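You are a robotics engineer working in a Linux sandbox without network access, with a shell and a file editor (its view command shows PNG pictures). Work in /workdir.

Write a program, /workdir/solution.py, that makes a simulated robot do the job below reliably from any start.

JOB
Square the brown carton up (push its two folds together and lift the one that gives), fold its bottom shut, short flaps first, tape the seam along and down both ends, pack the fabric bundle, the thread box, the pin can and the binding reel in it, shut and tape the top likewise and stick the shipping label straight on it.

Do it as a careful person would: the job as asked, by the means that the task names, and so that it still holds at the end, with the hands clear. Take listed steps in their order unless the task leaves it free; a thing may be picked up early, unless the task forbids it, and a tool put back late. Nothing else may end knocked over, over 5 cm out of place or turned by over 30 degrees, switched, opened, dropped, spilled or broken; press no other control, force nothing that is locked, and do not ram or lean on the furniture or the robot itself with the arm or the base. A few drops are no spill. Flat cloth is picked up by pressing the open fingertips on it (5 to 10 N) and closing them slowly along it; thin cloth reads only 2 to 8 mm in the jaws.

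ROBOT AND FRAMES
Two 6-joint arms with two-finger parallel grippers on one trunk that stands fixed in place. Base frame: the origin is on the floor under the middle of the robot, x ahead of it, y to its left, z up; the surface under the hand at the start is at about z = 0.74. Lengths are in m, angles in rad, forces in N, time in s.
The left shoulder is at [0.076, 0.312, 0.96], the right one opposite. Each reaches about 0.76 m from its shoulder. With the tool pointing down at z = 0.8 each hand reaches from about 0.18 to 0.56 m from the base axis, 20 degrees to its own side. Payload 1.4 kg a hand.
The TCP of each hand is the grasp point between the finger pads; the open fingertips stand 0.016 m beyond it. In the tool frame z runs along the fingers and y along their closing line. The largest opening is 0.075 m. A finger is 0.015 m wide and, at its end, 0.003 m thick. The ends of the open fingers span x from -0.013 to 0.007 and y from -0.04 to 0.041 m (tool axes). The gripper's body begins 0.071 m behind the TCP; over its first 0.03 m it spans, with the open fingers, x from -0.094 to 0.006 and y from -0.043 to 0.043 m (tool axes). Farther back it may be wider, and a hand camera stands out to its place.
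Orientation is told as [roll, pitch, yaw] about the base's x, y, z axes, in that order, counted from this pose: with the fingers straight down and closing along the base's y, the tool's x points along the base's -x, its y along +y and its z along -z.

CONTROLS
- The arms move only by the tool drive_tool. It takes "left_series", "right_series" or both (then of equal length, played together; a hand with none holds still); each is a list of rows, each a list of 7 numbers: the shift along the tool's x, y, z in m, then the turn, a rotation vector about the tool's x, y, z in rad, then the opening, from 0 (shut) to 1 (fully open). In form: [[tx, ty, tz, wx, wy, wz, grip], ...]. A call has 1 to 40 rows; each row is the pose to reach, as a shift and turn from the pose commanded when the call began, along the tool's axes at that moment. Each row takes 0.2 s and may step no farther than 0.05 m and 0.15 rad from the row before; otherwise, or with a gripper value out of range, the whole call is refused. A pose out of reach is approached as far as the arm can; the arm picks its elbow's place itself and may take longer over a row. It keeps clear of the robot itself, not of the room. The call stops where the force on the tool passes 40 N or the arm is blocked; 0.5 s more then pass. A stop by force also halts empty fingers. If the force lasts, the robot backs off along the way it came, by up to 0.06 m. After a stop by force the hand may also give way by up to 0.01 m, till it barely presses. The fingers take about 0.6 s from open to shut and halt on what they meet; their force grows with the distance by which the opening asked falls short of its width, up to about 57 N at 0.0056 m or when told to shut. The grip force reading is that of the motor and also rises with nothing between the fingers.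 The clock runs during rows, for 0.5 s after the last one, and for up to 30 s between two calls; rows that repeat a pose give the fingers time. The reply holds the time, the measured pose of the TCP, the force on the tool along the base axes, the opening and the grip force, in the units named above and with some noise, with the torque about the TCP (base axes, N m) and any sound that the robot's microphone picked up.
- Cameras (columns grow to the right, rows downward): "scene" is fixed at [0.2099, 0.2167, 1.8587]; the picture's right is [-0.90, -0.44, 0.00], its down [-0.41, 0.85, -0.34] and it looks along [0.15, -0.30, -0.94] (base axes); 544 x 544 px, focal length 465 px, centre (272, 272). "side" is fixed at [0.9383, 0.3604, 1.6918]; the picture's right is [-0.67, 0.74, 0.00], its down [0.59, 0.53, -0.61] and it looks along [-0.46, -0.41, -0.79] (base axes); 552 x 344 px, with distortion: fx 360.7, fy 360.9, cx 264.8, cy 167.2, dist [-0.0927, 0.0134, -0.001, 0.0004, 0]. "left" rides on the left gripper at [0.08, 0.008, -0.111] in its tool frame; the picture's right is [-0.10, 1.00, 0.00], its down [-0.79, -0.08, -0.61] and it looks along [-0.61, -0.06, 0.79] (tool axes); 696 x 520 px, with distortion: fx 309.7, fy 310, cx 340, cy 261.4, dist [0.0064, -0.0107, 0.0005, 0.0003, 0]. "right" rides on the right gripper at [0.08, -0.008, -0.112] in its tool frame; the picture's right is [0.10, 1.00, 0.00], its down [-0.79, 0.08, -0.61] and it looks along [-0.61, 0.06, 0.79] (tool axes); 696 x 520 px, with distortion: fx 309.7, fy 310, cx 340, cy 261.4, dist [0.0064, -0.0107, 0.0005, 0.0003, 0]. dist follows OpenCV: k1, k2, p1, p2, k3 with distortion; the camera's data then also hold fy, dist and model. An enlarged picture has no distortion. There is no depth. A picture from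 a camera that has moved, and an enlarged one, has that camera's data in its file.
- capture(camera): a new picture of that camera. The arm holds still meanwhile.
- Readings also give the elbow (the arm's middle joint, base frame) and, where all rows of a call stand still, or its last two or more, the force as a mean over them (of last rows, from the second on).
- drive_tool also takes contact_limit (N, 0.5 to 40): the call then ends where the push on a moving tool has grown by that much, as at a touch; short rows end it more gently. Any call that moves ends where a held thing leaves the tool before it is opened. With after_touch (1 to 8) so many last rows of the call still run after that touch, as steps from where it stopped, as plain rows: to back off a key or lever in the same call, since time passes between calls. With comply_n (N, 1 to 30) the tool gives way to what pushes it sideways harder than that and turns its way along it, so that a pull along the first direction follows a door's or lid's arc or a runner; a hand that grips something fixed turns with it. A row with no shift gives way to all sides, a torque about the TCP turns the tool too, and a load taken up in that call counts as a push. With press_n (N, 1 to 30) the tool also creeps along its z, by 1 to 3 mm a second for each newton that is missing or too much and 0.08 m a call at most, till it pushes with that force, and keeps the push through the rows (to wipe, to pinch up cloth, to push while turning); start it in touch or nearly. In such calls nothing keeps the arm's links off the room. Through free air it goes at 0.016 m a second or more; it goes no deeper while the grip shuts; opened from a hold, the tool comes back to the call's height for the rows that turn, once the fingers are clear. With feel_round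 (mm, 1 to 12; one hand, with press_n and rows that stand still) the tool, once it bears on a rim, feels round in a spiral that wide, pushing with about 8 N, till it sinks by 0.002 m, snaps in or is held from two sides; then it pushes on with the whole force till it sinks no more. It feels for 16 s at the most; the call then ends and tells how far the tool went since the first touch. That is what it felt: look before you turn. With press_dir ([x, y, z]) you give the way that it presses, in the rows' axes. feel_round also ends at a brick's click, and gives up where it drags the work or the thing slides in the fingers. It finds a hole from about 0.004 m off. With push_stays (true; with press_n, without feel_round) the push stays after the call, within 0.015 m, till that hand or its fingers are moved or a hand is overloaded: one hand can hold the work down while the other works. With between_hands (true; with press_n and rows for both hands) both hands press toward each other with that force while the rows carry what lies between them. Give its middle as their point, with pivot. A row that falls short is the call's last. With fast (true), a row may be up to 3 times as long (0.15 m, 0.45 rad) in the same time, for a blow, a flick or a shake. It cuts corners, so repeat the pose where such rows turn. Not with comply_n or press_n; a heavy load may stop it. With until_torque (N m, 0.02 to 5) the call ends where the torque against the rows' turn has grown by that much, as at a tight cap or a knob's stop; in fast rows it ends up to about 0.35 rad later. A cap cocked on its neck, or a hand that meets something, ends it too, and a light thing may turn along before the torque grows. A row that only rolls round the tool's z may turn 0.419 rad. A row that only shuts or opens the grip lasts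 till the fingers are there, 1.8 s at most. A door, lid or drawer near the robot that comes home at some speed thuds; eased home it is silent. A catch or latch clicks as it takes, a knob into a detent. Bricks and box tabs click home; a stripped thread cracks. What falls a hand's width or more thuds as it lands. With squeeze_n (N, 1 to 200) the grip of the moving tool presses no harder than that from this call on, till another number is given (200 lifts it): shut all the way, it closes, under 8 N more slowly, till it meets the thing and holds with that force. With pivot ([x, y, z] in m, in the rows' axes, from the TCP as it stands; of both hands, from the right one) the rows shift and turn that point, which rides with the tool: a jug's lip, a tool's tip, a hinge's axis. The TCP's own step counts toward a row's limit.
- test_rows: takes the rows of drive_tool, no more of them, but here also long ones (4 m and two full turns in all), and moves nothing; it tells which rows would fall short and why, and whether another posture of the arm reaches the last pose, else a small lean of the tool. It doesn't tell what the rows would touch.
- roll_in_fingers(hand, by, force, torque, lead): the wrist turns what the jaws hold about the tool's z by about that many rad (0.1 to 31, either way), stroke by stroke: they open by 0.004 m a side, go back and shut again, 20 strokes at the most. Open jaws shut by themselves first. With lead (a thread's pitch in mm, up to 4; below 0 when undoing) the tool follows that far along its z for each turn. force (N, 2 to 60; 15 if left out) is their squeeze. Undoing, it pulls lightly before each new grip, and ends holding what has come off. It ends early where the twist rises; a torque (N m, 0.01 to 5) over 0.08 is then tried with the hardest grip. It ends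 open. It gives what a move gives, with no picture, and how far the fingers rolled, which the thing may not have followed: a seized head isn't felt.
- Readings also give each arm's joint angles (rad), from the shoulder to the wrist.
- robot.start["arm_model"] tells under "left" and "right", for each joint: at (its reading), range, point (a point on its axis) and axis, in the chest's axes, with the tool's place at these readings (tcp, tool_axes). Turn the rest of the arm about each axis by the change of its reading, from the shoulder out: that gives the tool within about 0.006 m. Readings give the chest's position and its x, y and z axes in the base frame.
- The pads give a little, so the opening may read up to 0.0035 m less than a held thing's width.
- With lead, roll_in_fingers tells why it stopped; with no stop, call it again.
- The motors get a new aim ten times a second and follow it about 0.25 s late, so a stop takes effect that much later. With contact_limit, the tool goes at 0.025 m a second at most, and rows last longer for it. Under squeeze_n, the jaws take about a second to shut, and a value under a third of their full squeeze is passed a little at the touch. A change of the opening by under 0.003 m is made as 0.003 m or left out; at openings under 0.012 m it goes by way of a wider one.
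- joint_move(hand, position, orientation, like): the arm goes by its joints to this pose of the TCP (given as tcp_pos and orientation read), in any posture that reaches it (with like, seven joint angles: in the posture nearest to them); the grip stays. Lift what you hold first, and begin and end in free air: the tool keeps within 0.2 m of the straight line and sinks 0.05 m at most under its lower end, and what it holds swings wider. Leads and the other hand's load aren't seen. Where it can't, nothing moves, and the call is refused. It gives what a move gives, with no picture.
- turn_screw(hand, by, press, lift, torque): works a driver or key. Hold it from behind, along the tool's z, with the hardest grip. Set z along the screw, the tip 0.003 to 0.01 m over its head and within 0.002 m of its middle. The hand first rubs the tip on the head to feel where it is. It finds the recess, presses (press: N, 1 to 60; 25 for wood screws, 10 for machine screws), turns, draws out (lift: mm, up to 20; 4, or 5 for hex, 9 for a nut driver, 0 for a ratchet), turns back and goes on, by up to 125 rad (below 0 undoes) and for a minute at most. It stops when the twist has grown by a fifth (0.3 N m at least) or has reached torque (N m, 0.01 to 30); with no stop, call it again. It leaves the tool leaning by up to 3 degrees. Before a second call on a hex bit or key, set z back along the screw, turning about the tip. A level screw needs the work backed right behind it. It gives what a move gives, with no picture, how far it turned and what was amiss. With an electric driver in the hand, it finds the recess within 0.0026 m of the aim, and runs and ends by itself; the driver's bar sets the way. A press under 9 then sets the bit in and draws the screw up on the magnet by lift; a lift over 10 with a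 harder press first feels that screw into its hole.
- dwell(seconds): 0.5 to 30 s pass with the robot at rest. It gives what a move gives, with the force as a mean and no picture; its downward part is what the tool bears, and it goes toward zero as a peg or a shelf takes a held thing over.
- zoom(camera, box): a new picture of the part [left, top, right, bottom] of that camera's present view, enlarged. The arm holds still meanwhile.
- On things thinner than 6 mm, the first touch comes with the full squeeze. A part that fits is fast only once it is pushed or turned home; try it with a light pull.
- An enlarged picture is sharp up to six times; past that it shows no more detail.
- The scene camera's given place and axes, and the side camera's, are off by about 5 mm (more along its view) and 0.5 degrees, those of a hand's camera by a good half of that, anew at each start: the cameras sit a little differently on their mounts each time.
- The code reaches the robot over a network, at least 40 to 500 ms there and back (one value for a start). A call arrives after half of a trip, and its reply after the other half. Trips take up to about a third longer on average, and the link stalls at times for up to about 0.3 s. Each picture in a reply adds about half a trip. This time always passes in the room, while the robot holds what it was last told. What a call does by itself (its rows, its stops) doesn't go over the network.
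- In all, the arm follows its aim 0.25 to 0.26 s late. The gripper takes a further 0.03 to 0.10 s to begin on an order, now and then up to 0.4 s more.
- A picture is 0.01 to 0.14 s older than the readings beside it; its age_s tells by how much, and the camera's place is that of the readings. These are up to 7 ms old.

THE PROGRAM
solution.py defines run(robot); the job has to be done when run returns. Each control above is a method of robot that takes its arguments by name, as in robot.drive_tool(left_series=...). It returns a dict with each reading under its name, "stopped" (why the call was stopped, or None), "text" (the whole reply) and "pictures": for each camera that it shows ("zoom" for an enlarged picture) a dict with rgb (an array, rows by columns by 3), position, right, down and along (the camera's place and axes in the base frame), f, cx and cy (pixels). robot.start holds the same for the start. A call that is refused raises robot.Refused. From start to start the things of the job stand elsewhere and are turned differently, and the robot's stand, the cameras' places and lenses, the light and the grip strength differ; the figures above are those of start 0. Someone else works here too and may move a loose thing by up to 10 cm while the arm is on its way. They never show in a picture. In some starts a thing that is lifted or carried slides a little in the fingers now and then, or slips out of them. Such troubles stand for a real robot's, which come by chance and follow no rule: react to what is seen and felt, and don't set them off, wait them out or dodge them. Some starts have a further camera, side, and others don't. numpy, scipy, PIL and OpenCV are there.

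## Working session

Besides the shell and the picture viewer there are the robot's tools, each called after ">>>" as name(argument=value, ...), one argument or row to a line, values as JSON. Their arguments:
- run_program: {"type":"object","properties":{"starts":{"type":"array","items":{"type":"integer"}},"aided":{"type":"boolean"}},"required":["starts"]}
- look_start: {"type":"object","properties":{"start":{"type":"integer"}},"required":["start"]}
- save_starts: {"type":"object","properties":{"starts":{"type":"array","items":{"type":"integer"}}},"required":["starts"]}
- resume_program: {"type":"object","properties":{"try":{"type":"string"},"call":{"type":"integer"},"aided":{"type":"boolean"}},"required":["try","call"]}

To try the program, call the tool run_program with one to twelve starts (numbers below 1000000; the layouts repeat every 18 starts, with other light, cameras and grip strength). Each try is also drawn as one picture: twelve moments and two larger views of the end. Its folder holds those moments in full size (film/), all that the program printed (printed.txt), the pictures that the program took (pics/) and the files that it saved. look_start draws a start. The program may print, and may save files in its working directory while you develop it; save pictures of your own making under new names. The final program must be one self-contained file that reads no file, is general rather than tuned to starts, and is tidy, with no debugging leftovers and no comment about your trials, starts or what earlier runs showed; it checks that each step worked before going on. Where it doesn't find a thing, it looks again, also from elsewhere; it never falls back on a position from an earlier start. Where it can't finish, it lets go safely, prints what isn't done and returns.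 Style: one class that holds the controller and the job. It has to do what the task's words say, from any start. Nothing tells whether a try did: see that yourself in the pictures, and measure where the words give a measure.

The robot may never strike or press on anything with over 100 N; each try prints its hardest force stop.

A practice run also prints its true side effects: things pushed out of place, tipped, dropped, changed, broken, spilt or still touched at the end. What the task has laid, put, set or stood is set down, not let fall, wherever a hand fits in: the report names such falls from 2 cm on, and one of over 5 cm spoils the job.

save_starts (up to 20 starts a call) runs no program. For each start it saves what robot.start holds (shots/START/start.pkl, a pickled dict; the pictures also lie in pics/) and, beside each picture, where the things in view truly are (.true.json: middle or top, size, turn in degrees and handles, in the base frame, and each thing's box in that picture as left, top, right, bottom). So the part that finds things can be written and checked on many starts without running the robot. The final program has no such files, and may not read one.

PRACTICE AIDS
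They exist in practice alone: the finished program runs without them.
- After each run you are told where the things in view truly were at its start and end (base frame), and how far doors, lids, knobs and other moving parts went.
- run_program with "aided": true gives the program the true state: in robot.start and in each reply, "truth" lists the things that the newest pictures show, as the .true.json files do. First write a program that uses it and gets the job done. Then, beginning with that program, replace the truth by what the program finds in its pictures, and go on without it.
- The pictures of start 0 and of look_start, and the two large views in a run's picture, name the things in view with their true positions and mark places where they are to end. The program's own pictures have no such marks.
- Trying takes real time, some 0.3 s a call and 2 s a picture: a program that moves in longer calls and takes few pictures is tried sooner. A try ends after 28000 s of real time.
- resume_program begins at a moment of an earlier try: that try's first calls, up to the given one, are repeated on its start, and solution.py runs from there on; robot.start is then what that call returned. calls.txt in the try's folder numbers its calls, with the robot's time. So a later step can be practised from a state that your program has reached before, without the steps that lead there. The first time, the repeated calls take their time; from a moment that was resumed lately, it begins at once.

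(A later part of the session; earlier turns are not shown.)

```bash
cd /workdir && cat src/c_way.py
```

```text
# ---------------------------------------------------------------- how the hands meet the things

HANDLER = {'fabric bundle': 'left', 'thread box': 'left', LABEL: 'left',
           'pin can': 'right', 'binding reel': 'right', GUN: 'right'}
# Where each item goes in the carton, and how far the hand leans away from the far wall.
SLOTS = {'fabric bundle': (.04, .039, 16), 'thread box': (-.024, .041, 0),
         'pin can': (.04, -.06, 16), 'binding reel': (-.023, -.046, 0)}
CREASE_YAW, SEAM_YAW, LABEL_YAW = -7, 51, 20
HOVER = .05
ON_END, ON_TOP = HALF_LENGTH + CARD + ROLLER_RADIUS, CARD + ROLLER_RADIUS


def parked(hand):
    return Way(vec(.174, .545 * SIDE[hand], .99), turn(Z, 65 * SIDE[hand]) @ DOWN)


def backed(way, distance, **changes):
    return shifted(way, -way.R[:, 2] * distance, **changes)


def above(hand, way, height):
    return eased(hand, shifted(way, Z * height, force=ZERO))


def pitched(way, axis, degrees):
    """The waypoint turned about its grasp point."""
    R = turn(axis, degrees) @ way.R
    return shifted(way, (way.R - R) @ TIP_TO_TCP, R=R)


def poke(flat, y, z, lean=12, force=ZERO):
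    """The left fingers' leading corners at a point over the flat carton's middle line."""
    R = pointing(vec(0, -sin(lean), -cos(lean)), -Y)
    return on(flat, Way(vec(0, y, z) - R[:, 0] * .007, R, .5, force))


def stop(flat, y, lean=0, force=ZERO):
    """The right fingertips on the table at the flat carton's middle line."""
    return on(flat, Way(Y * y, pointing(vec(.1, sin(lean), -cos(lean)), -X), .02, force))


def opened(flat, fold, angle, push):
    """Both hands on the folds of a carton that is open by this angle; its right fold is at y = fold."""
    across = vec(0, 2 * HALF_WIDTH + 2 * HALF_LENGTH * cos(angle), 2 * HALF_LENGTH * sin(angle))
    force = -unit(across) * push
    left = poke(flat, fold + across[1] + .006 * sin(angle), across[2] + .003, 12 + angle / 10, force)
    right = stop(flat, fold - .005, max(angle - 50, 0), vec(0, -force[1], -4))
    return {'left': eased('left', left), 'right': right}


def pinch(carton, wall, angle, along, out, lean, camera=1):
    """Jaws on both faces of an upper flap that is folded in by this angle."""
    R = pointing(vec(0, sin(lean), -cos(lean)), Y * camera)
    flap = on(hinge(carton, wall), Pose(ZERO, turn(Y, angle)))
    return on(flap, Way(vec(-CARD / 2, along, out) - R @ TIP_TO_TCP, R))


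def raising(hand, carton, goal, lean, along):
    """Waypoints up to the upper flap of a lying carton, and on till the carton stands at the goal."""
    start, end = (pinch(c, FAR, 0, along, .05, lean * SIDE[hand], -SIDE[hand]) for c in (carton, goal))
    grasp = pitched(start, carton.R[:, 1], 22)._replace(grip=.7)
    height, width = end.p[2] - TABLE, 2 * HALF_WIDTH * sin(goal.skew)
    landing = ((94, 0, .025), (94, 0, .011)) if goal.down == SHUT else ((85, -.018, .02), (85, -.018, .003))
    swing = [shifted(pitched(end, Y, angle - 90), vec(ahead, 0, up + height * (sin(angle) - 1) + width * cos(angle)))
             for angle, ahead, up in ((50, landing[0][1] - .03, .012), (80, landing[0][1], .02), *landing)]
    return [backed(grasp, .065), grasp, shifted(pitched(start, carton.R[:, 1], 30), Z * .05), *swing,
            backed(pitched(swing[-1], Y, 87 - landing[1][0]), .065)]


def squaring_pinch(hand, carton):
    side = SIDE[hand]
    return pinch(carton, END[hand], 0, -.018 * side, .042, 15 * side, -side)


def long_pinch(carton, wall, angle, down=0):
    along, out, lean = (-.083, .055, 52) if wall == FAR else (.086, .06, -74)
    return pinch(carton, wall, angle, along, out, lean)._replace(force=-Z * down)


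def flap_push(carton, wall, along, R, angle, push=0, gap=0):
    """Fingertips on the outer face of an upper flap that is folded in by this angle."""
    flap = on(hinge(carton, wall), Pose(ZERO, turn(Y, angle)))
    return on(flap, Way(vec(-.006 - gap, along, .055), flap.R.T @ carton.R @ R, .02, X * push))


def short_push(hand, carton, angle, *push_and_gap):
    lean = np.interp(angle, (75, 120, 140), (30, 20, 8))
    R = pointing(vec(.25 * cos(lean), -SIDE[hand] * sin(lean), -cos(lean)), -X)
    return flap_push(carton, END[hand], -.02 * SIDE[hand], R, angle, *push_and_gap)


def long_push(hand, carton, angle, *push_and_gap):
    if hand == 'left':
        return flap_push(carton, FAR, -.02, pointing(vec(-.85, -1.1, -1), Y), angle, *push_and_gap)
    return flap_push(carton, NEAR, .02, pointing(vec(.8, 0, -1), -X), angle, *push_and_gap)


def short_hold(carton, z, down=0):
    """The open right hand across the ends of both short flaps."""
    return eased('right', on(rim(carton), Way(vec(-.028, 0, z), pointing(vec(.15, .15, -1), -X), 1, -Z * down)))


def seam_hold(carton, z, down=0):
    """The open left hand across the seam."""
    return on(rim(carton), Way(vec(0, .045, z), pointing(vec(0, -.9, -1), Y), 1, -Z * down))


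def brace(carton, z, down=0):
    """The left fingertips on the far flap, clear of the gun at the left end."""
    return on(rim(carton), Way(vec(.06, .06, z), pointing(vec(-.85, -1.1, -1), turn(Z, 95) @ X), .02, -Z * down))


def pad(hand, point, force=ZERO):
    """The back of a fingertip on a level face, where it has the best hold."""
    out = outward(hand, point)
    R = pointing(out * sin(38) - Z * cos(38), np.cross(Z, out) * SIDE[hand])
    return Way(point + Z * .002, R, 0, force)


def squeeze(hand, frame, x, z, pitch, push, gap=0):
    """The back of a fingertip on an end wall."""
    inward, slant = -Y * SIDE[hand], turn(Y, pitch) @ X
    R = pointing(inward * cos(52) + slant * sin(52), -slant) @ turn(Z, 90 * SIDE[hand])
    return on(frame, Way(vec(x, 0, z) - inward * (.108 + gap), R, 0, (inward + Z * .1) * push))


def item_grasp(name, yaw, lean):
    """The jaws round an item's upper part."""
    R = turn(Z, yaw) @ DOWN @ turn(Y, lean)
    return Way(Z * (ITEMS[name][2] - .016) - (R @ TIP_TO_TCP) * vec(.5, .5, 0), R, 1)


def lowering(carton, name, grasp):
    """Waypoints that take an item from over the open flaps down to its slot."""
    hand, (x, y, lean) = HANDLER[name], SLOTS[name]
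    way = on(lying(0, y, 90 * SIDE[hand] - bearing(grasp.R[:, 0]), 4 * CARD - HALF_HEIGHT), grasp)
    return [above(hand, on(carton, Way(way.p + X * x * share, turn(Y, -lean) @ way.R)), height)
            for share, height in ((0, .18), (0, .12), (.5, .08), (1, .045), (1, .002))]


def gun_grasp(lean, for_taping=False):
    """The jaws round the gun's handle; for taping, the camera lies over the roll."""
    R = pointing(vec(sin(lean), 0, -cos(lean)), X if for_taping else -X)
    return Way(vec(-.022 if for_taping else -.04, 0, GUN_MIDDLE) - R @ TIP_TO_TCP, R, .8)


def item_grasps(name, *leans):
    yaws = range(0, 360, 180 if ITEMS[name][0] > ITEMS[name][1] else 30)
    return [item_grasp(name, yaw, lean) for lean in leans for yaw in yaws]


def working_grasps(name):
    """The grasps with which the gun can tape, or the hand with an item fits into the carton."""
    return [gun_grasp(15, True)] if name == GUN else item_grasps(name, 11)


def moving_grasps(name):
    return [gun_grasp(lean) for lean in (15, 25, 35, 0)] if name == GUN else item_grasps(name, 12, -12, -28)


def rolling(carton, grasp, y, z, tilt, force=ZERO):
    """The gun's roller at a point over the seam, with the handle tilted ahead by so much."""
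    along, across = vec(0, -sin(tilt), -cos(tilt)), vec(0, -cos(tilt), sin(tilt))
    R = np.column_stack([along, across, -X])
    way = on(Pose(vec(0, y, z) - R @ GUN_ROLLER, R), grasp)
    return on(rim(carton), Way(way.p, way.R, None, force, grasp.R.T @ (GUN_ROLLER - grasp.p)))


def label_pinch(label, back=0, up=0):
    """The jaws round the label's free end."""
    return on(label, Way(vec(.016 - 1.5 * LABEL_THIRD - back, 0, up), pointing(vec(cos(25), 0, -sin(25)), -Y)))


def laying(spot, grasp, slope, height=0):
    """The label with its far edge in place, sloping up from there to the third that is held."""
    bend = LABEL_THIRD * vec(1.5 - 2 * cos(slope), 0, 2 * sin(slope)) + Z * height
    return on(on(spot, Pose(bend, turn(Y, 20))), shifted(grasp, X * LABEL_THIRD / 2))


def stamp(spot, x, z, down=0):
    """The open right hand across the label."""
    return on(spot, Way(vec(x, 0, z), pointing(vec(-.6, .15, -1), -X), .6, -Z * down))


def stamps(spot, *places):
    """Waypoints that press the label on at these places along it."""
    return [stamp(spot, x, *step) for x in places for step in ((.012, 0), (0, 0), (0, 9), (0, 9), (0, 0), (.012, 0))]
```

View /workdir/runs/084_start20/film.png

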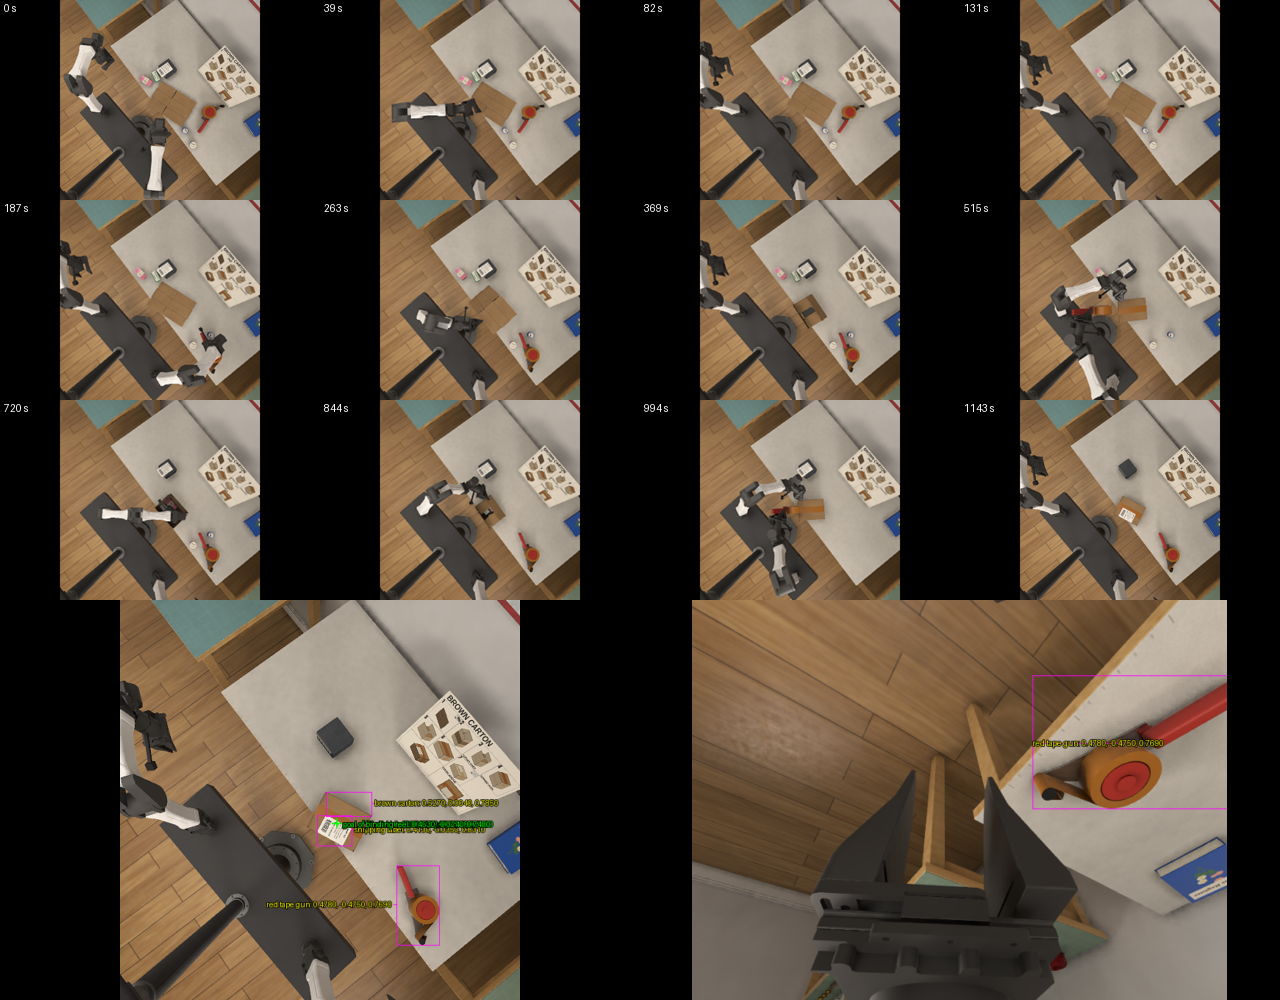

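```bash
cd /workdir && cat src/a_kin.py src/z_run.py
```

```text
"""Squares a flat carton, tapes its bottom, packs it, tapes its top and labels it.

Lengths are in m, forces in N, joint angles in rad and all other angles in degrees.
A hand's pose is that of its fingertips. The arms are soft, so a force is exerted by
aiming each joint beyond its place by the torque wanted over its stiffness.
"""
import contextlib
import itertools
from collections import namedtuple

import cv2
import numpy as np
from scipy.ndimage import map_coordinates
from scipy.optimize import least_squares
from scipy.spatial.transform import Rotation

# ---------------------------------------------------------------- geometry

X, Y, Z = np.eye(3)
ZERO = np.zeros(3)
DOWN = np.diag([-1., 1., -1.])
TABLE = 0.74

Pose = namedtuple('Pose', 'p R')
# A waypoint: the grip (None keeps it) and the force exerted at the point `at` of the tool.
Way = namedtuple('Way', 'p R grip force at', defaults=(None, ZERO, ZERO))


def vec(*values):
    return np.array(values, float)


def norm(v):
    return np.linalg.norm(v, axis=-1)


def unit(v):
    return v / norm(v)


def sin(degrees):
    return np.sin(np.radians(degrees))


def cos(degrees):
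    return np.cos(np.radians(degrees))


def bearing(v):
    return np.degrees(np.arctan2(v[1], v[0]))


def rotation(vector):
    return cv2.Rodrigues(np.array(vector, float))[0]


def rotation_vector(R):
    return Rotation.from_matrix(R).as_rotvec()


def turn(axis, degrees):
    return rotation(axis * np.radians(degrees))


def pointing(z, x):
    """Tool axes with z as given and x as near as can be to the one given."""
    z = unit(z)
    x = unit(x - z * (x @ z))
    return np.column_stack([x, np.cross(z, x), z])


def lying(x, y, yaw, z=TABLE):
    return Pose(vec(x, y, z), turn(Z, yaw))


def on(frame, local):
    """A pose or waypoint given in a frame, told in the frame's parent."""
    placed = local._replace(p=frame.p + frame.R @ local.p, R=frame.R @ local.R)
    return placed._replace(force=frame.R @ local.force) if isinstance(local, Way) else placed


def place(frame, point):
    return frame.p + frame.R @ point


def inverse(pose):
    return Pose(-pose.R.T @ pose.p, pose.R.T)


def shifted(pose, by, **changes):
    return pose._replace(p=pose.p + by, **changes)


def nudged(pose, error):
    """The pose after a shift and a rotation vector, both along its own axes."""
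    return shifted(pose, pose.R @ error[:3], R=pose.R @ rotation(error[3:6]))


def between(a, b, share):
    return Pose(a.p + (b.p - a.p) * share, rotation(rotation_vector(b.R @ a.R.T) * share) @ a.R)


def carried(frame, balls):
    """Rows of x, y, z and radius, given in a frame, told in the frame's parent."""
    return np.column_stack([frame.p + balls[:, :3] @ frame.R.T, balls[:, 3]])


# ---------------------------------------------------------------- the arms

SIDE = {'left': 1., 'right': -1.}
OTHER = {'left': 'right', 'right': 'left'}
UPPER_ARM, FOREARM, FOREARM_BEND = 0.264, np.hypot(.245, .06), np.arctan2(.06, .245)
WRIST_LINK, WRIST_TO_TIP, TIP_TO_TCP = 0.074, vec(.044, 0, .1823), vec(0, 0, -.016)
FLANGE = np.array([[0, 0, 1.], [0, 1, 0], [-1, 0, 0]])
LOWEST = vec(-2.58, -1.535, FOREARM_BEND + .1, -1.535, .035, -2.059)
HIGHEST = vec(3., 2.059, 3.054, 1.535, 3.106, 2.059)
STIFFNESS = vec(80, 80, 80, 10, 10, 10)
FRICTION_LAG = vec(.004, .011, .010, .007, .007, .007)
JAWS = 0.075
TRUNK = np.array([(.095, y, .855, .07) for y in np.linspace(-.37, .37, 17)])


def base(hand):
    return vec(.06, .3 * SIDE[hand], .96)


def outward(hand, p):
    """The level direction from the arm's base to a point."""
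    return unit((p - base(hand)) * vec(1, 1, 0))


def chain(hand, q):
    """The fingertips' pose, a point on each joint's axis, and these axes."""
    side = SIDE[hand]
    swing = rotation(Z * -side * q[0])
    shoulder = base(hand) + swing[:, 0] * .02
    elbow = shoulder + swing @ vec(np.sin(q[1]), 0, np.cos(q[1])) * UPPER_ARM
    forearm = swing @ rotation(Y * (q[1] + q[2] - np.pi / 2))
    knuckle = elbow + forearm @ vec(.245, 0, .06)
    link = forearm @ rotation(Y * q[3])
    wrist = knuckle + link[:, 0] * WRIST_LINK
    R = link @ rotation(Z * side * (q[4] - np.pi / 2)) @ rotation(X * -side * q[5]) @ FLANGE
    points = np.array([base(hand), shoulder, elbow, knuckle, wrist, wrist])
    axes = np.array([-side * Z, *[swing[:, 1]] * 3, side * link[:, 2], -side * R[:, 2]])
    return Pose(wrist + R @ WRIST_TO_TIP, R), points, axes


def forward(hand, q):
    return chain(hand, q)[0]


def truly(hand, q, error):
    """The fingertips' pose at these readings, given the errors of the joints, the base and the tool."""
    pose = forward(hand, q + error[:6])
    return shifted(pose, error[6:9] + pose.R @ error[9:12])


def solve(hand, pose):
    """Joint angles for a pose; they lie outside their ranges where it is out of reach."""
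    side = SIDE[hand]
    wrist = pose.p - pose.R @ WRIST_TO_TIP - base(hand)
    yaw = np.arctan2(wrist[1], wrist[0])
    R = rotation(Z * -yaw) @ pose.R
    swerve, pitch = np.arcsin(np.clip(R[1, 2], -1, 1)), np.arctan2(-R[2, 2], R[0, 2])
    rest = (rotation(Y * pitch) @ rotation(Z * swerve)).T @ R @ FLANGE.T
    out = np.hypot(wrist[0], wrist[1]) - .02 - WRIST_LINK * np.cos(pitch)
    up = wrist[2] + WRIST_LINK * np.sin(pitch)
    bend = np.arccos(np.clip((out ** 2 + up ** 2 - UPPER_ARM ** 2 - FOREARM ** 2)
                             / (2 * UPPER_ARM * FOREARM), -1, np.cos(.09)))
    lift = np.arctan2(out, up) - np.arctan2(FOREARM * np.sin(bend), UPPER_ARM + FOREARM * np.cos(bend))
    elbow = bend + FOREARM_BEND
    return vec(-side * yaw, lift, elbow, pitch - lift - elbow + np.pi / 2,
               side * swerve + np.pi / 2, -side * np.arctan2(rest[2, 1], rest[1, 1]))


def margin(hand, *poses):
    """How far (rad) the joints stay from their limits in these poses; a straight elbow needs more."""
    q = np.array([solve(hand, pose) for pose in poses])
    bend = (q - LOWEST)[:, 2].min()
    return min((q - LOWEST).min(), (HIGHEST - q).min(), .3 * bend if bend > 0 else -1)


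def eased(hand, way):
    """The waypoint with the tool leant outward, and rolled, as far as the arm's reach asks for."""
    for lean in range(0, 60, 2):
        leant = way._replace(R=turn(np.cross(outward(hand, way.p), Z), lean) @ way.R)
        roll = solve(hand, leant)[5]
        leant = leant._replace(R=leant.R @ rotation(Z * SIDE[hand] * (roll - np.clip(roll, -1.95, 1.95))))
        if margin(hand, leant) > .06:
            return leant
    return way


FINGER_BALLS = np.array([(0, -.004, .004), (-.004, -.02, .007), (-.008, -.036, .011), (-.028, -.036, .008),
                         (-.008, -.064, .015), (-.035, -.061, .014), (-.06, -.068, .013), (-.082, -.074, .011)])
PALM_BALLS = np.array([(x, y, -.091, .014) for x in (-.005, -.031, -.057, -.083) for y in (-.032, 0, .032)]
                      + [(-.044, 0, z, .033) for z in (-.121, -.151, -.182, -.216)]
                      + [(x, 0, -.134, .007) for x in (0, .025, .05, .075)] + [(.092, 0, -.136, .016)])


def hand_balls(pose, grip):
    """Balls that cover the gripper and its camera."""
    x, z, r = FINGER_BALLS.T
    fingers = [np.column_stack([x, side * (grip * JAWS / 2 + r * .8), z, r]) for side in (1, -1)]
    return carried(pose, np.vstack([*fingers, PALM_BALLS]))


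def arm_balls(hand, q, grip):
    """Balls that cover the whole arm."""
    pose, (_, shoulder, elbow, knuckle, wrist, _), axes = chain(hand, q)
    links = [(*(shoulder + (elbow - shoulder) * t), .04) for t in (.5, .75, 1)]
    links += [(*(elbow + (knuckle - elbow) * t), .033) for t in np.arange(1, 6) / 6]
    links += [(*knuckle, .045), (*(knuckle + wrist) / 2, .035)]
    links += [(*(wrist + axes[4] * SIDE[hand] * d), .032) for d in (.035, .068)]
    return np.vstack([hand_balls(pose, grip), links])


def ball_gap(a, b):
    return (norm(a[:, None, :3] - b[None, :, :3]) - a[:, None, 3] - b[None, :, 3]).min()


def level_gap(a, b):
    return ball_gap(a * vec(1, 1, 0, 1), b * vec(1, 1, 0, 1))


def post_gap(balls, posts):
    """The least distance between balls and upright cylinders (x, y, top, radius)."""
    aside = norm(balls[:, None, :2] - posts[None, :, :2]) - posts[None, :, 3]
    above = balls[:, None, 2] - posts[None, :, 2]
    outside = np.hypot(np.maximum(aside, 0), np.maximum(above, 0))
    return (outside + np.minimum(np.maximum(aside, above), 0) - balls[:, None, 3]).min()


# ---------------------------------------------------------------- the things

# The carton's frame lies in the middle of its walls, with y along its length and z toward
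# the flaps that are up. Its walls, and their flaps, go round as near, left, far, right.
Carton = namedtuple('Carton', 'p R skew up down')
HALF_LENGTH, HALF_WIDTH, HALF_HEIGHT, FLAP, CARD = .1015, .078, .0435, .0784, .0035
NEAR, LEFT, FAR, RIGHT = range(4)
END = {'left': LEFT, 'right': RIGHT}
OPEN, SHUT = (0, 0, 0, 0), (90, 90, 90, 90)
ON_ITS_SIDE = np.column_stack([Z, Y, -X])

GUN, LABEL = 'tape gun', 'shipping label'
ITEMS = {'fabric bundle': vec(.104, .053, .033), 'thread box': vec(.09, .046, .03),
         'pin can': vec(.052, .052, .026), 'binding reel': vec(.055, .055, .034)}
LABEL_THIRD, LABEL_WIDTH, LABEL_HEIGHT, LABEL_DROOP = .038, .076, .075, (0, 20, 25)
# The gun's frame lies on the table under the handle's front end, with x toward the roller.
GUN_MIDDLE, GUN_WEIGHT, HANDLE_WIDTH = .029, 3.9, .022
GUN_ROLL, GUN_ROLLER, ROLLER_RADIUS = vec(.06, .029, GUN_MIDDLE), vec(.167, -.03, GUN_MIDDLE), .012
GUN_HUB, HUB_RADIUS = vec(.06, .0267, .051), .036

# Upright cylinders (x, y, top, radius) that cover each thing; the label's cover its feeder.
POSTS = {name: np.array([(x * (length - width) * .55, 0, height, width * (.5 if length == width else .58))
                         for x in (-1, 0, 1)]) for name, (length, width, height) in ITEMS.items()}
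POSTS[GUN] = np.array([(x, 0, .045, .014) for x in np.linspace(-.117, 0, 7)]
                      + [(.06, .029, .058, .054), (.125, -.005, .055, .022), (.16, -.022, .058, .02)])
POSTS[LABEL] = np.array([(x, y, LABEL_HEIGHT, .02) for x in np.linspace(-.04, .07, 5)
                         for y in np.linspace(-.044, .044, 4)])
# Balls that cover each thing while it is carried.
BALLS = {name: POSTS[name] * vec(1, 1, .5, 1) for name in ITEMS}
BALLS[GUN] = np.array([(x, 0, GUN_MIDDLE, .018) for x in np.linspace(-.113, 0, 6)]
                      + [(*(GUN_ROLL + turn(Z, angle) @ X * .028), .033) for angle in range(0, 360, 60)]
                      + [(.13, -.005, GUN_MIDDLE, .027), (.16, -.022, GUN_MIDDLE, .028)])
BALLS[LABEL] = np.array([(x, y, z, .01) for x, z in ((-.04, 0), (0, -.005), (.05, -.02)) for y in (-.03, .03)])


def standing(x, y, yaw, skew=90, up=OPEN, down=OPEN):
    height = HALF_HEIGHT + (FLAP if down == OPEN else CARD / 2)
    return Carton(*lying(x, y, yaw, TABLE + height), skew, up, down)


def on_its_side(x, y, yaw, skew, down=OPEN):
    """The carton on a long wall with open flaps toward the robot; at a skew of 2 it is flat."""
    height = HALF_WIDTH * sin(skew) + CARD
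    return Carton(vec(x, y, TABLE + height), turn(Z, yaw) @ ON_ITS_SIDE, skew, OPEN, down)


def heading(carton):
    return bearing(np.cross(carton.R[:, 1], Z))


def changed(carton, dx, dy, yaw, skew=0):
    """The carton slid, turned and sheared by so much, still resting on the table."""
    rise = HALF_WIDTH * (sin(carton.skew + skew) - sin(carton.skew)) * carton.R[2, 0]
    return shifted(carton, vec(dx, dy, rise), R=turn(Z, yaw) @ carton.R, skew=carton.skew + skew)


def upright(carton):
    return carton.R[2, 2] > .5


def shears(carton):
    """Whether the carton is opened, with no folded flap to keep it square."""
    return carton.skew > 3 and carton.up == carton.down == OPEN


def sheared(carton, *changes):
    return [changed(carton, 0, 0, 0, change) for change in changes]


def rim(carton):
    """The frame in the middle between the hinges of the upper long flaps."""
    return on(carton, Pose(Z * HALF_HEIGHT, np.eye(3)))


def blocks_on(frame, blocks):
    """Blocks, each a middle and three half edges, given in a frame, told in its parent."""
    placed = np.array(blocks) @ frame.R.T
    placed[:, 0] += frame.p
    return placed


def hinge(carton, wall):
    """The frame in the middle of a wall's upper crease, with x inward and z up."""
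    if wall in (NEAR, FAR):
        middle = vec(sin(carton.skew), -cos(carton.skew), 0) * HALF_WIDTH * (wall - 1)
        return on(carton, lying(*middle[:2], 90 * wall, HALF_HEIGHT))
    return on(carton, lying(0, HALF_LENGTH * (2 - wall), carton.skew + 90 * (wall + 1), HALF_HEIGHT - CARD))


def panels(carton):
    """The carton's walls and flaps as blocks."""
    blocks = []
    for wall in (NEAR, LEFT, FAR, RIGHT):
        half, height = (HALF_WIDTH, HALF_HEIGHT - CARD) if wall % 2 else (HALF_LENGTH, HALF_HEIGHT)
        middle = vec(-CARD / 2, 0, -height)
        local = [(middle, Y * half, Z * height, X * CARD / 2)]
        for end, angle in ((Z, carton.up[wall]), (-Z, carton.down[wall])):
            flap, face = end * cos(angle) + X * sin(angle), end * sin(angle) - X * cos(angle)
            local.append((middle + end * height + flap * FLAP / 2, Y * (half - .003),
                          flap * FLAP / 2, face * CARD / 2))
        blocks.append(blocks_on(hinge(carton, wall), local))
    return np.vstack(blocks)


def label_blocks(droop):
    """The label's thirds as blocks, each sloping down by its angle."""
    halves = np.array([turn(Y, angle) @ X * LABEL_THIRD / 2 for angle in droop])
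    middles = 2 * halves.cumsum(0) - halves - X * 1.5 * LABEL_THIRD
    return [(middle, half, Y * LABEL_WIDTH / 2, ZERO) for middle, half in zip(middles, halves)]


def carton_posts(carton):
    grid = np.array([(1, a, b, 0) for a in np.linspace(-.9, .9, 7) for b in (-1, 0, 1)])
    points = (grid @ panels(carton)).reshape(-1, 3)
    return np.column_stack([points, np.full(len(points), .01)])


def run(robot):
    Packer(robot).work()
```

```bash
cd /workdir && cat src/b_vis.py
```

```text
# ---------------------------------------------------------------- pictures

# A picture, balanced so that the table is white, with its camera's pose (right, down, along) and lens.
View = namedtuple('View', 'p R focal centre bend image')
# A picture redrawn as seen from straight above: rows run along x and columns along y, 1 mm apart.
Plan = namedtuple('Plan', 'corner image')
WORKTOP = vec(.5, 0, 0), vec(.35, .75)  # the middle and the half size of what is looked at

CORNERS = np.array([(1, *signs) for signs in itertools.product((-1, 1), repeat=3)])
EDGE_MARKS = [(np.insert(vec(1, *signs), axis, t), np.eye(4)[axis]) for axis, count in ((1, 18), (2, 8))
              for signs in itertools.product((-1, 1), repeat=2) for t in np.linspace(-.9, .9, count)]
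OPEN_TIPS = np.array([(.007, -.039, .001), (.007, .039, .001)])
EDGE_POINTS, EDGE_RUNS = np.array(EDGE_MARKS).swapaxes(0, 1)


def table_colour(rgb):
    pixels = rgb[::4, ::4].reshape(-1, 3).astype(float)
    grey = pixels[np.ptp(pixels, axis=1) < .22 * pixels.max(1)]
    if len(grey) < 50:
        return np.full(3, 180.)
    return np.median(grey[grey.sum(1) >= .7 * np.percentile(grey.sum(1), 90)], axis=0)


def view_of(picture):
    rgb = np.asarray(picture['rgb'])
    axes = Rotation.from_matrix(np.column_stack([picture[k] for k in ('right', 'down', 'along')])).as_matrix()
    return View(vec(*picture['position']), axes, vec(picture['f'], picture.get('fy', picture['f'])),
                vec(picture['cx'], picture['cy']) - .5, tuple(picture.get('dist', (0, 0)))[:2],
                (rgb / table_colour(rgb)).astype(np.float32))


def project(view, points):
    local = (points - view.p) @ view.R
    flat = np.clip(local[..., :2] / np.maximum(local[..., 2:], 1e-3), -1.5, 1.5)
    square = (flat ** 2).sum(-1, keepdims=True)
    return flat * (1 + view.bend[0] * square + view.bend[1] * square ** 2) * view.focal + view.centre


def ground(view, pixels, z):
    """Where the rays through these pixels meet the level z."""
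    flat = (pixels - view.centre) / view.focal
    rays = np.concatenate([flat, np.ones_like(flat[..., :1])], -1) @ view.R.T
    return view.p + rays * (z - view.p[2]) / np.minimum(rays[..., 2:], -1e-3)


def sample(image, pixels, order=1, outside=0):
    return map_coordinates(image, [pixels[..., 1], pixels[..., 0]], order=order, cval=outside)


def plan_of(view, middle, half, z):
    corner = middle[:2] - half
    x, y = np.meshgrid(*[c + np.arange(round(h * 2000)) / 1000 for c, h in zip(corner, half)], indexing='ij')
    pixels = project(view, np.stack([x, y, np.full_like(x, z)], -1)).astype(np.float32)
    return Plan(corner, cv2.remap(view.image, pixels, None, cv2.INTER_LINEAR))


def shares(image):
    """The shares of red, green and blue in each pixel, and its brightness."""
    smooth = cv2.GaussianBlur(image, (0, 0), .8)
    total = smooth.sum(2) + .05
    return (*np.moveaxis(smooth, 2, 0) / total, total / 3)


def brownness(image):
    r, g, b, _ = shares(image)
    return np.clip(np.minimum(r - g, g - b) / .07 - .15, 0, 1)


def bare(image):
    r, g, b, light = shares(image)
    return (np.ptp([r, g, b], axis=0) < .05) & (light > .62)


def disc(diameter):
    return cv2.getStructuringElement(cv2.MORPH_ELLIPSE, (diameter, diameter))


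def clear(image):
    """Where a plan's image shows bare table, with no print or edge."""
    light = cv2.GaussianBlur(image.mean(2), (0, 0), 1)
    return bare(image) & (cv2.morphologyEx(light, cv2.MORPH_BLACKHAT, disc(9)) < .1)


def patches(plan, mask, bridge=3):
    """The pose, with x along the longer side, and the size of the rectangle round each patch."""
    mask = cv2.morphologyEx(mask.astype(np.uint8), cv2.MORPH_OPEN, np.ones((2, 2)))
    count, labels, stats, _ = cv2.connectedComponentsWithStats(cv2.dilate(mask, disc(bridge)))
    for i in range(1, count):
        if stats[i, cv2.CC_STAT_AREA] > 300:
            points = np.argwhere((labels == i) & (mask > 0)).astype(np.float32) - .5
            middle, size, angle = cv2.minAreaRect(points)
            pose = lying(*(plan.corner + vec(*middle) / 1000), angle + 90 * (size[1] > size[0]))
            yield pose, vec(max(size), min(size)) / 1000


def patch_like(plan, mask, size, bridge=3, slack=.022):
    """The pose of the patch that has about this size, or None."""
    misfits = [(abs(found - size[:2] - .003).max(), pose) for pose, found in patches(plan, mask, bridge)]
    misfit, pose = min(misfits, key=lambda pair: pair[0], default=(1, None))
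    return pose if misfit < slack else None


def bright_disc(plan, radius):
    """The pose of a printed disc that is brighter than what lies all round it, or None."""
    light = cv2.GaussianBlur(plan.image[..., 1], (0, 0), 1)
    score = np.zeros_like(light)
    for angle in range(0, 360, 10):
        inner, outer = (np.roll(light, (-round(r * cos(angle)), -round(r * sin(angle))), (0, 1))
                        for r in (radius * 1000 - 2.5, radius * 1000 + 2.5))
        score += np.clip((inner - outer) / .06, -1, 1) / 36
    score *= cv2.erode(light, disc(25)) < .85 * cv2.dilate(light, disc(25))
    score *= cv2.blur(plan.image.min(2), (31, 31)) > .75
    score = cv2.GaussianBlur(score, (0, 0), 1)
    best = np.unravel_index(score.argmax(), score.shape)
    return lying(*(plan.corner + vec(*best) / 1000), 0) if score[best] > .7 else None


def detect_item(name, view, middle, half):
    size = ITEMS[name]
    if name == 'binding reel':
        return bright_disc(plan_of(view, middle, half, TABLE + size[2]), size[0] / 2)
    plan = plan_of(view, middle, half, TABLE + size[2] * (1 if name == 'fabric bundle' else .55))
    r, g, b, light = shares(plan.image)
    if name == 'fabric bundle':
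        return patch_like(plan, (b - g > .025) & (r - g > .08) & (r > b) & (light > .55), size, 51)
    if name == 'thread box':
        return patch_like(plan, g - np.maximum(r, b) > .025, size, 45)
    return patch_like(plan, b - np.maximum(r, g) > .06, size, 15, .014)


def detect_gun(view, middle, half):
    def red_part(z, size):
        plan = plan_of(view, middle, half, TABLE + z)
        r, g, b, _ = shares(plan.image)
        return patch_like(plan, (r - np.maximum(g, b) > .2) & (abs(g - b) < .08), size, slack=.018)

    hub, handle = red_part(.055, vec(.073, .073)), red_part(GUN_MIDDLE, vec(.13, .03))
    if hub is None or handle is None:
        return None
    along = handle.R[:, 0] * np.sign((hub.p - handle.p) @ handle.R[:, 0])
    origin = handle.p + along * ((hub.p - handle.p) @ along - GUN_ROLL[0])
    gun = lying(*origin[:2], bearing(along))
    return gun if norm((on(inverse(gun), hub).p - GUN_ROLL)[:2]) < .012 else None


def detect_label(view, middle, half):
    """The label, bright with the dark feeder on three sides; x points away from its free end."""
    plan = plan_of(view, middle, half, TABLE + LABEL_HEIGHT)
    light = plan.image.mean(2)[::3, ::3]
    dark = ((light < .6) & (light > .02)).astype(np.float32)
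    grid = np.dstack([*np.mgrid[-30:31, -30:31] * .003, np.zeros((61, 61))])
    found = []
    for yaw in range(-90, 91, 6):
        x, y, _ = np.moveaxis(grid @ turn(Z, yaw), 2, 0)
        paper = (abs(x) < .057) & (abs(y) < .038)
        feeder = (x > -.025) & (x < .075) & (abs(y) < .056) & ~paper
        score = cv2.filter2D(dark, -1, feeder / feeder.sum() - paper / paper.sum())
        found.append((score.max(), *np.unravel_index(score.argmax(), score.shape), yaw))
    score, *cell, yaw = max(found)
    if score < .55:
        return None
    label = fit_label(view, lying(*(plan.corner + vec(*cell) * .003), yaw, TABLE + LABEL_HEIGHT))
    return label and shifted(label, -Z * LABEL_HEIGHT)


def detect(name, view, middle, half):
    if name == GUN:
        return detect_gun(view, middle, half)
    return detect_label(view, middle, half) if name == LABEL else detect_item(name, view, middle, half)


def silhouette(view, blocks, shrink=1):
    mask = np.zeros([n // shrink for n in view.image.shape[:2]], np.uint8)
    for corners in (project(view, CORNERS @ blocks) + .5) / shrink - .5:
        cv2.fillConvexPoly(mask, cv2.convexHull(np.int32(corners * 16)), 1, shift=4)
    return mask


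def edge_points(blocks):
    return (EDGE_POINTS @ blocks).reshape(-1, 3)


def match_outline(view, blocks, inside, shade, usable, reach):
    """Which edge points lie on the blocks' outline, the edge found beside each, and its normal.

    `inside` is high on the thing; `shade` also falls at its edge and tells where exactly.
    """
    points, mask = edge_points(blocks), silhouette(view, blocks)
    pixels = project(view, points)
    run = project(view, points + (EDGE_RUNS @ blocks).reshape(-1, 3) * .01) - pixels
    normals = run[:, ::-1] * vec(1, -1) / (norm(run)[:, None] + 1e-9)
    ahead, behind = (sample(mask, pixels + normals * d, 0, 1) for d in (1.5, -1.5))
    which = np.flatnonzero(ahead != behind)
    normals = (normals * np.where(ahead, -1, 1)[:, None])[which, None]
    steps = np.arange(-reach, reach + .1, .25 if reach < 4 else 1)
    line = pixels[which, None] + steps[None, :, None] * normals
    fall = sample(inside, line - normals * 2) - sample(inside, line + normals * 2)
    fall *= sample(usable, line + normals * 4, 0) * (fall > .35)
    if reach < 4:
        fall = (fall > 0) * (sample(shade, line - normals * .7) - sample(shade, line + normals * .7))
    found = fall.max(1, initial=0) > .03
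    best = (fall * (1 - .4 * abs(steps) / reach)).argmax(1)
    return which[found], line[np.arange(len(best)), best][found], normals[found, 0]


def misses(view, points, match):
    which, edges, normals = match
    return ((project(view, points[which]) - edges) * normals).sum(1)


def fit_outline(view, shape, spread, inside, shade, usable, reaches):
    """The parameters for which the blocks `shape(parameters)` have the outline seen, and their match."""
    x = np.zeros(len(spread))
    for reach in reaches:
        match = match_outline(view, shape(x), inside, shade, usable, reach)
        x = least_squares(lambda x: np.r_[misses(view, edge_points(shape(x)), match), x / spread * reach / 5],
                          x, loss='soft_l1', f_scale=max(reach / 8, .5), x_scale=spread, max_nfev=12).x
    return x, match


def fit_label(view, guess, droop=ZERO, height_spread=1e-5):
    """The label's pose, parallel to the guess and against a darker ground, or None."""
    def placed(x):
        return on(guess, lying(*x))

    def shape(x):
        return blocks_on(placed(x), label_blocks(droop))

    blue = cv2.GaussianBlur(view.image[..., 2], (0, 0), .7)
    size = round(.007 * view.focal[0] / norm(view.p - guess.p)) | 1
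    paper = np.clip(cv2.morphologyEx(blue, cv2.MORPH_CLOSE, disc(size)) * 2.5 - 1.5, 0, 1)
    x, match = fit_outline(view, shape, vec(.02, .02, 15, height_spread), paper, blue, np.ones_like(blue),
                           (size * 2, size * 2, size, 3, 2))
    good = abs(misses(view, edge_points(shape(x)), match)) < max(1.5, size / 4)
    return placed(x) if good.sum() > 45 else None


def best_shift(view, blocks, evidence, far):
    """The level shift, up to `far`, that lays the blocks on the most evidence, and how much that is."""
    middle = blocks[:, 0].mean(0)
    mask = silhouette(view, blocks, 2)
    left, top, width, height = cv2.boundingRect(mask)
    if width == 0:
        return ZERO, -np.inf
    pad = int(far * view.focal[0] / norm(view.p - middle) / 2) + 1
    window = np.pad(evidence, pad)[top:top + height + 2 * pad, left:left + width + 2 * pad]
    scores = cv2.matchTemplate(window, mask[top:top + height, left:left + width].astype(np.float32), cv2.TM_CCORR)
    _, score, _, place = cv2.minMaxLoc(scores)
    return ground(view, project(view, middle) + (vec(*place) - pad) * 2, middle[2]) - middle, score


def card_edges(view):
    return brownness(view.image), -cv2.GaussianBlur(view.image[..., 2], (0, 0), .7)


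def fit_carton(view, guesses, usable, far):
    """The carton that explains the picture best, and how well, from 0 to 1."""
    brown, shade = card_edges(view)
    evidence = cv2.resize(((2 * brown - .8) * usable).astype(np.float32), None, fx=.5, fy=.5,
                          interpolation=cv2.INTER_AREA)
    evidence = cv2.GaussianBlur(evidence, (0, 0), 1)
    tried = [(*best_shift(view, panels(guess), evidence, far), guess) for guess in guesses]
    fits = []
    for shift, _, guess in sorted(tried, key=lambda t: -t[1])[:3]:
        start = shifted(guess, shift)
        x, _ = fit_outline(view, lambda x: panels(changed(start, *x)), vec(.02, .02, 10, 10)[:3 + shears(guess)],
                           brown, shade, usable, (12, 12, 8, 8, 5, 3))
        carton = changed(start, *x) if abs(x[2:]).max() < 20 else start
        mask = cv2.morphologyEx(silhouette(view, panels(carton)), cv2.MORPH_CLOSE, disc(9))
        near = cv2.morphologyEx(mask, cv2.MORPH_GRADIENT, disc(41)) > 0
        either = np.where(usable, np.maximum(brown, mask), mask / 5)
        fits.append((carton, (brown * mask * usable)[near].sum() / (either[near].sum() + 100)))
    return max(fits, key=lambda fit: fit[1])


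def taped_share(view, carton):
    """How much of the upper seam shows tape, which is redder than card, on both of its sides."""
    points = np.array([[place(rim(carton), vec(x, y, CARD)) for x in (-.06, -.005, .005, .06)]
                       for y in np.linspace(-.088, .088, 20)])
    redness = sample(cv2.GaussianBlur(view.image[..., 0] - view.image[..., 1], (0, 0), .8), project(view, points))
    return (redness[:, 1:3].min(1) > 1.3 * np.median(redness[:, ::3])).mean()


def gapes(view, middle):
    """Whether the carton shows its shaded inside at this place, rather than a wall."""
    return np.median(plan_of(view, middle, vec(.06, .06), TABLE + 2 * HALF_WIDTH).image[..., 0]) < .7


def table_edge(plan):
    """The line x = a + b * y along which the table ends toward the robot, as (a, b)."""
    mask = cv2.morphologyEx(bare(plan.image).astype(np.uint8), cv2.MORPH_OPEN, disc(15))[:, ::10]
    x = plan.corner[0] + mask.argmax(0)[mask.any(0)] / 1000
    y = plan.corner[1] + np.flatnonzero(mask.any(0)) / 100
    lines = itertools.product(np.arange(.2, .45, .003), np.arange(-.4, .4, .01))
    return max(lines, key=lambda line: np.maximum(.006 - abs(line[0] + line[1] * y - x), 0).sum())


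def fingertips(views, expected):
    """The pixels of the dark fingers' tips, which stay in place in all of a hand's views."""
    light, tips = np.percentile([view.image[..., 0] for view in views], 85, axis=0), []
    for left, top in expected.round().astype(int) - 18:
        window = light[top:top + 37, left:left + 37]
        dark = np.argwhere(window <= (window.min() + window[0].mean()) / 2)
        tips.append(dark[dark[:, 0] <= dark[0, 0] + 1].mean(0)[::-1] + (left, top - 1))
    return np.array(tips)


def likeness(known, seen, usable):
    """The best correlation of a plan's image with a larger one, and the shift that gives it."""
    known, seen = (cv2.GaussianBlur(image, (0, 0), 1.5) for image in (known, seen))
    size, spare = len(known), len(seen) - len(known)
    scores = [(0, 0, 0)]
    for i, j in itertools.product(range(0, spare + 1, 2), repeat=2):
        mask = usable[i:i + size, j:j + size]
        if mask.mean() > .2:
            a, b = known[mask], seen[i:i + size, j:j + size][mask]
            a, b = (a - a.mean(0)).ravel(), (b - b.mean(0)).ravel()
            scores.append((a @ b / (norm(a) * max(norm(b), .7 * norm(a)) + 1e-6), i, j))
    score, i, j = max(scores)
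    return score * (0 < i < spare and 0 < j < spare), vec(i - spare / 2, j - spare / 2, 0) / 1000


def hub_offset(view):
    """How far the dark ring round the gun's hub lies off its place, in a view given in the gun's frame."""
    def errors(offset):
        return norm(ground(view, pixels, GUN_HUB[2] + offset[2]) - GUN_HUB - offset) - HUB_RADIUS

    light, offset = cv2.GaussianBlur(view.image[..., 0], (0, 0), 1), ZERO
    dark = cv2.morphologyEx(np.log(light + .02), cv2.MORPH_BLACKHAT, disc(15))
    spokes = np.array([turn(Z, angle) @ X for angle in range(96, 265, 3)])[:, None]
    for reach in (.018, .01, .004):
        radii = HUB_RADIUS + np.linspace(-reach, reach, 150)[:, None]
        lines = project(view, GUN_HUB + offset + spokes * radii)
        depths = sample(dark, lines)
        pixels = lines[np.arange(len(lines)), depths.argmax(1)][depths.max(1) > .25]
        if len(pixels) < 20:
            return None
        offset = least_squares(errors, offset, loss='soft_l1', f_scale=.0002, x_scale=.01).x
    return offset if np.median(abs(errors(offset))) < .0005 else None
```

```bash
cd /workdir && grep -H "FAILED" runs/07[89]*/log.txt runs/08*/log.txt | sed 's/runs\///; s/\/log.txt:FAILED//' | cut -c1-130 | sort | uniq -c | awk '{$1=$1};1' | head -70
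```

```text
1 078_start15 RuntimeError('a move was stopped in row 3 (right hand): the force on the tool passed its limit at 40 N (the readings a
3 078_start15 RuntimeError('a pose is out of reach of the left hand')
1 078_start15 RuntimeError('the pin can has moved')
1 078_start15 RuntimeError('the tape does not cover the seam')
1 078_start2 RuntimeError('the carton does not look as it should')
1 078_start7 RuntimeError('the carton does not look as it should')
1 078_start9 RuntimeError('the folds do not give')
1 078_start9 RuntimeError('the jaws have missed the pin can')
4 080_start3 RuntimeError('the carton does not slide into place')
1 080_start4 RuntimeError('the fabric bundle has moved')
4 080_start5 RuntimeError('the jaws have missed a flap')
4 080_start6 RuntimeError('the binding reel has moved')
2 080_start8 RuntimeError('a thing has slipped out of the jaws')
1 081_start11 RuntimeError('the tape does not cover the seam')
4 081_start12 RuntimeError('the tape does not cover the seam')
4 081_start3 RuntimeError('the label is not in the jaws')
1 081_start5 RuntimeError('the jaws have missed the pin can')
1 081_start6 RuntimeError('a move was stopped in row 3 (left hand): the force on the tool passed its limit at 40 N (the readings are
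1 081_start6 RuntimeError('the binding reel has moved')
1 081_start6 RuntimeError('the carton does not look as it should')
1 082_start13 TypeError("fit_label() got an unexpected keyword argument 'height_spread'")
1 082_start13 TypeError("fit_label() got an unexpected keyword argument 'height_spread'") Traceback (most recent call last):
1 082_start14 TypeError("fit_label() got an unexpected keyword argument 'height_spread'")
1 082_start14 TypeError("fit_label() got an unexpected keyword argument 'height_spread'") Traceback (most recent call last):
1 082_start16 RuntimeError('a move was stopped in row 3 (left hand): the force on the tool passed its limit at 40 N (the readings ar
1 082_start16 TypeError("fit_label() got an unexpected keyword argument 'height_spread'")
1 082_start16 TypeError("fit_label() got an unexpected keyword argument 'height_spread'") Traceback (most recent call last):
1 082_start17 TypeError("fit_label() got an unexpected keyword argument 'height_spread'")
1 082_start17 TypeError("fit_label() got an unexpected keyword argument 'height_spread'") Traceback (most recent call last):
1 082_start21 RuntimeError('the carton does not slide into place')
1 082_start21 TypeError("fit_label() got an unexpected keyword argument 'height_spread'")
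1 082_start21 TypeError("fit_label() got an unexpected keyword argument 'height_spread'") Traceback (most recent call last):
1 082_start24 TypeError("fit_label() got an unexpected keyword argument 'height_spread'")
1 082_start24 TypeError("fit_label() got an unexpected keyword argument 'height_spread'") Traceback (most recent call last):
4 083_start20 RuntimeError('the jaws have missed a flap')
1 083_start33 RuntimeError('a pose is out of reach of the left hand')
1 084_start51 RuntimeError('a pose is out of reach of the right hand')
```

```bash
cd /workdir && ls runs/082_start16; grep -B7 -A3 "FAILED Runtime" runs/082_start16/log.txt | cut -c1-330; echo; grep -B3 -A3 "FAILED Runtime" runs/083_start33/log.txt | cut -c1-200; echo; grep -B3 "FAILED RuntimeError('a move" runs/081_start6/log.txt | cut -c1-200
```

```text
calls.txt
film
film.png
log.txt
pics
printed.txt
room.png
snaps.pkl
solution.py
100 open_carton  l[474 192 741] e[-1 1 17] r1 o37.8 r[467 -197 739] e[-2 1 14] r0 o0.0 C[468 -6 746] y-1 t0 s2  
101 push  l[474 171 742] e[0 6 6] r0 o37.8 r[467 -197 739] e[-2 0 -1] r0 o0.0 C[470 -17 746] y-1 t0 s2  
102 push  l[478 169 743] e[3 4 7] r0 o38.1 r[466 -194 739] e[-3 3 -1] r1 o0.0 C[470 -17 746] y-1 t0 s2  
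103 push  l[476 169 762] e[1 5 -4] r1 o38.1 r[467 -193 740] e[-2 4 0] r1 o0.0 C[468 -17 756] y0 t3 s2  
104 push  l[475 164 791] e[0 5 -6] r0 o38.1 r[467 -191 740] e[-2 6 0] r1 o0.0 C[468 -18 770] y0 t8 s2  
105 push  l[475 159 821] e[1 6 -5] r0 o38.1 r[467 -190 740] e[-2 7 0] r1 o0.0 C[468 -20 786] y-1 t13 s2  
106 push  l[477 155 830] e[3 11 -27] r2 o38.1 r[464 -199 740] e[-5 -2 0] r2 o0.0 C[470 -19 750] y-1 t3 s4  stopped in row 3 (left hand): the force on the tool passed its limit at 40 N (the readings are from after the stop); the commanded pose is now the measured one
FAILED RuntimeError('a move was stopped in row 3 (left hand): the force on the tool passed its limit at 40 N (the readings are from after the stop); the commanded pose is now the measured one')
107 let_go  l[477 150 832] e[0 -6 2] r2 o53.1 r[465 -194 740] e[1 5 1] r2 o15.0 C[471 -6 747] y-1 t0 s2  
108 let_go  r[459 -195 801] e[1 2 1] r2 o15.0 C[471 -6 748] y-1 t0 s3  
109 let_go  l[475 163 885] e[-2 -3 -5] r2 o53.1 C[471 -6 748] y-1 t0 s3  

125 travel  l[321 -89 849] e[0 -1 3] r1 o52.0 C[459 -95 786] y2 t0 s33  
126 stand_up  l[372 -122 826] e[0 0 1] r0 o52.0 C[459 -95 786] y2 t0 s33  
127 grip  l[373 -124 827] e[0 -2 2] r1 o2.7 C[451 -86 784] y1 t13 s12 bb-8 
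FAILED RuntimeError('a pose is out of reach of the left hand')
128 let_go  l[372 -124 827] e[-1 -1 0] r0 o17.8 C[454 -86 784] y5 t0 s31  
129 let_go  l[325 -89 840] e[0 4 -6] r1 o17.8 C[420 -66 790] y-1 t1 s35  
130 travel  l[175 545 989] e[1 0 -1] r0 o17.8 C[488 -96 789] y-28 t0 s35  

116 push  l[465 168 793] e[-5 4 -5] r1 o38.1 r[465 -187 739] e[-1 7 -1] r1 o0.0 C[468 -9 771] y0 t8 s2  
117 push  l[465 161 822] e[-5 4 -6] r1 o38.1 r[465 -185 740] e[-1 9 0] r1 o0.0 C[468 -11 786] y0 t13 s2  
118 push  l[468 149 852] e[-1 1 -6] r3 o38.1 r[463 -193 740] e[-3 0 0] r2 o0.0 C[469 -8 752] y-1 t1 s5  stopped in row 3 (left hand): the force on the tool passed its limit at 40 N (the readings are f
FAILED RuntimeError('a move was stopped in row 3 (left hand): the force on the tool passed its limit at 40 N (the readings are from after the stop); the commanded pose is now the measured one')
```

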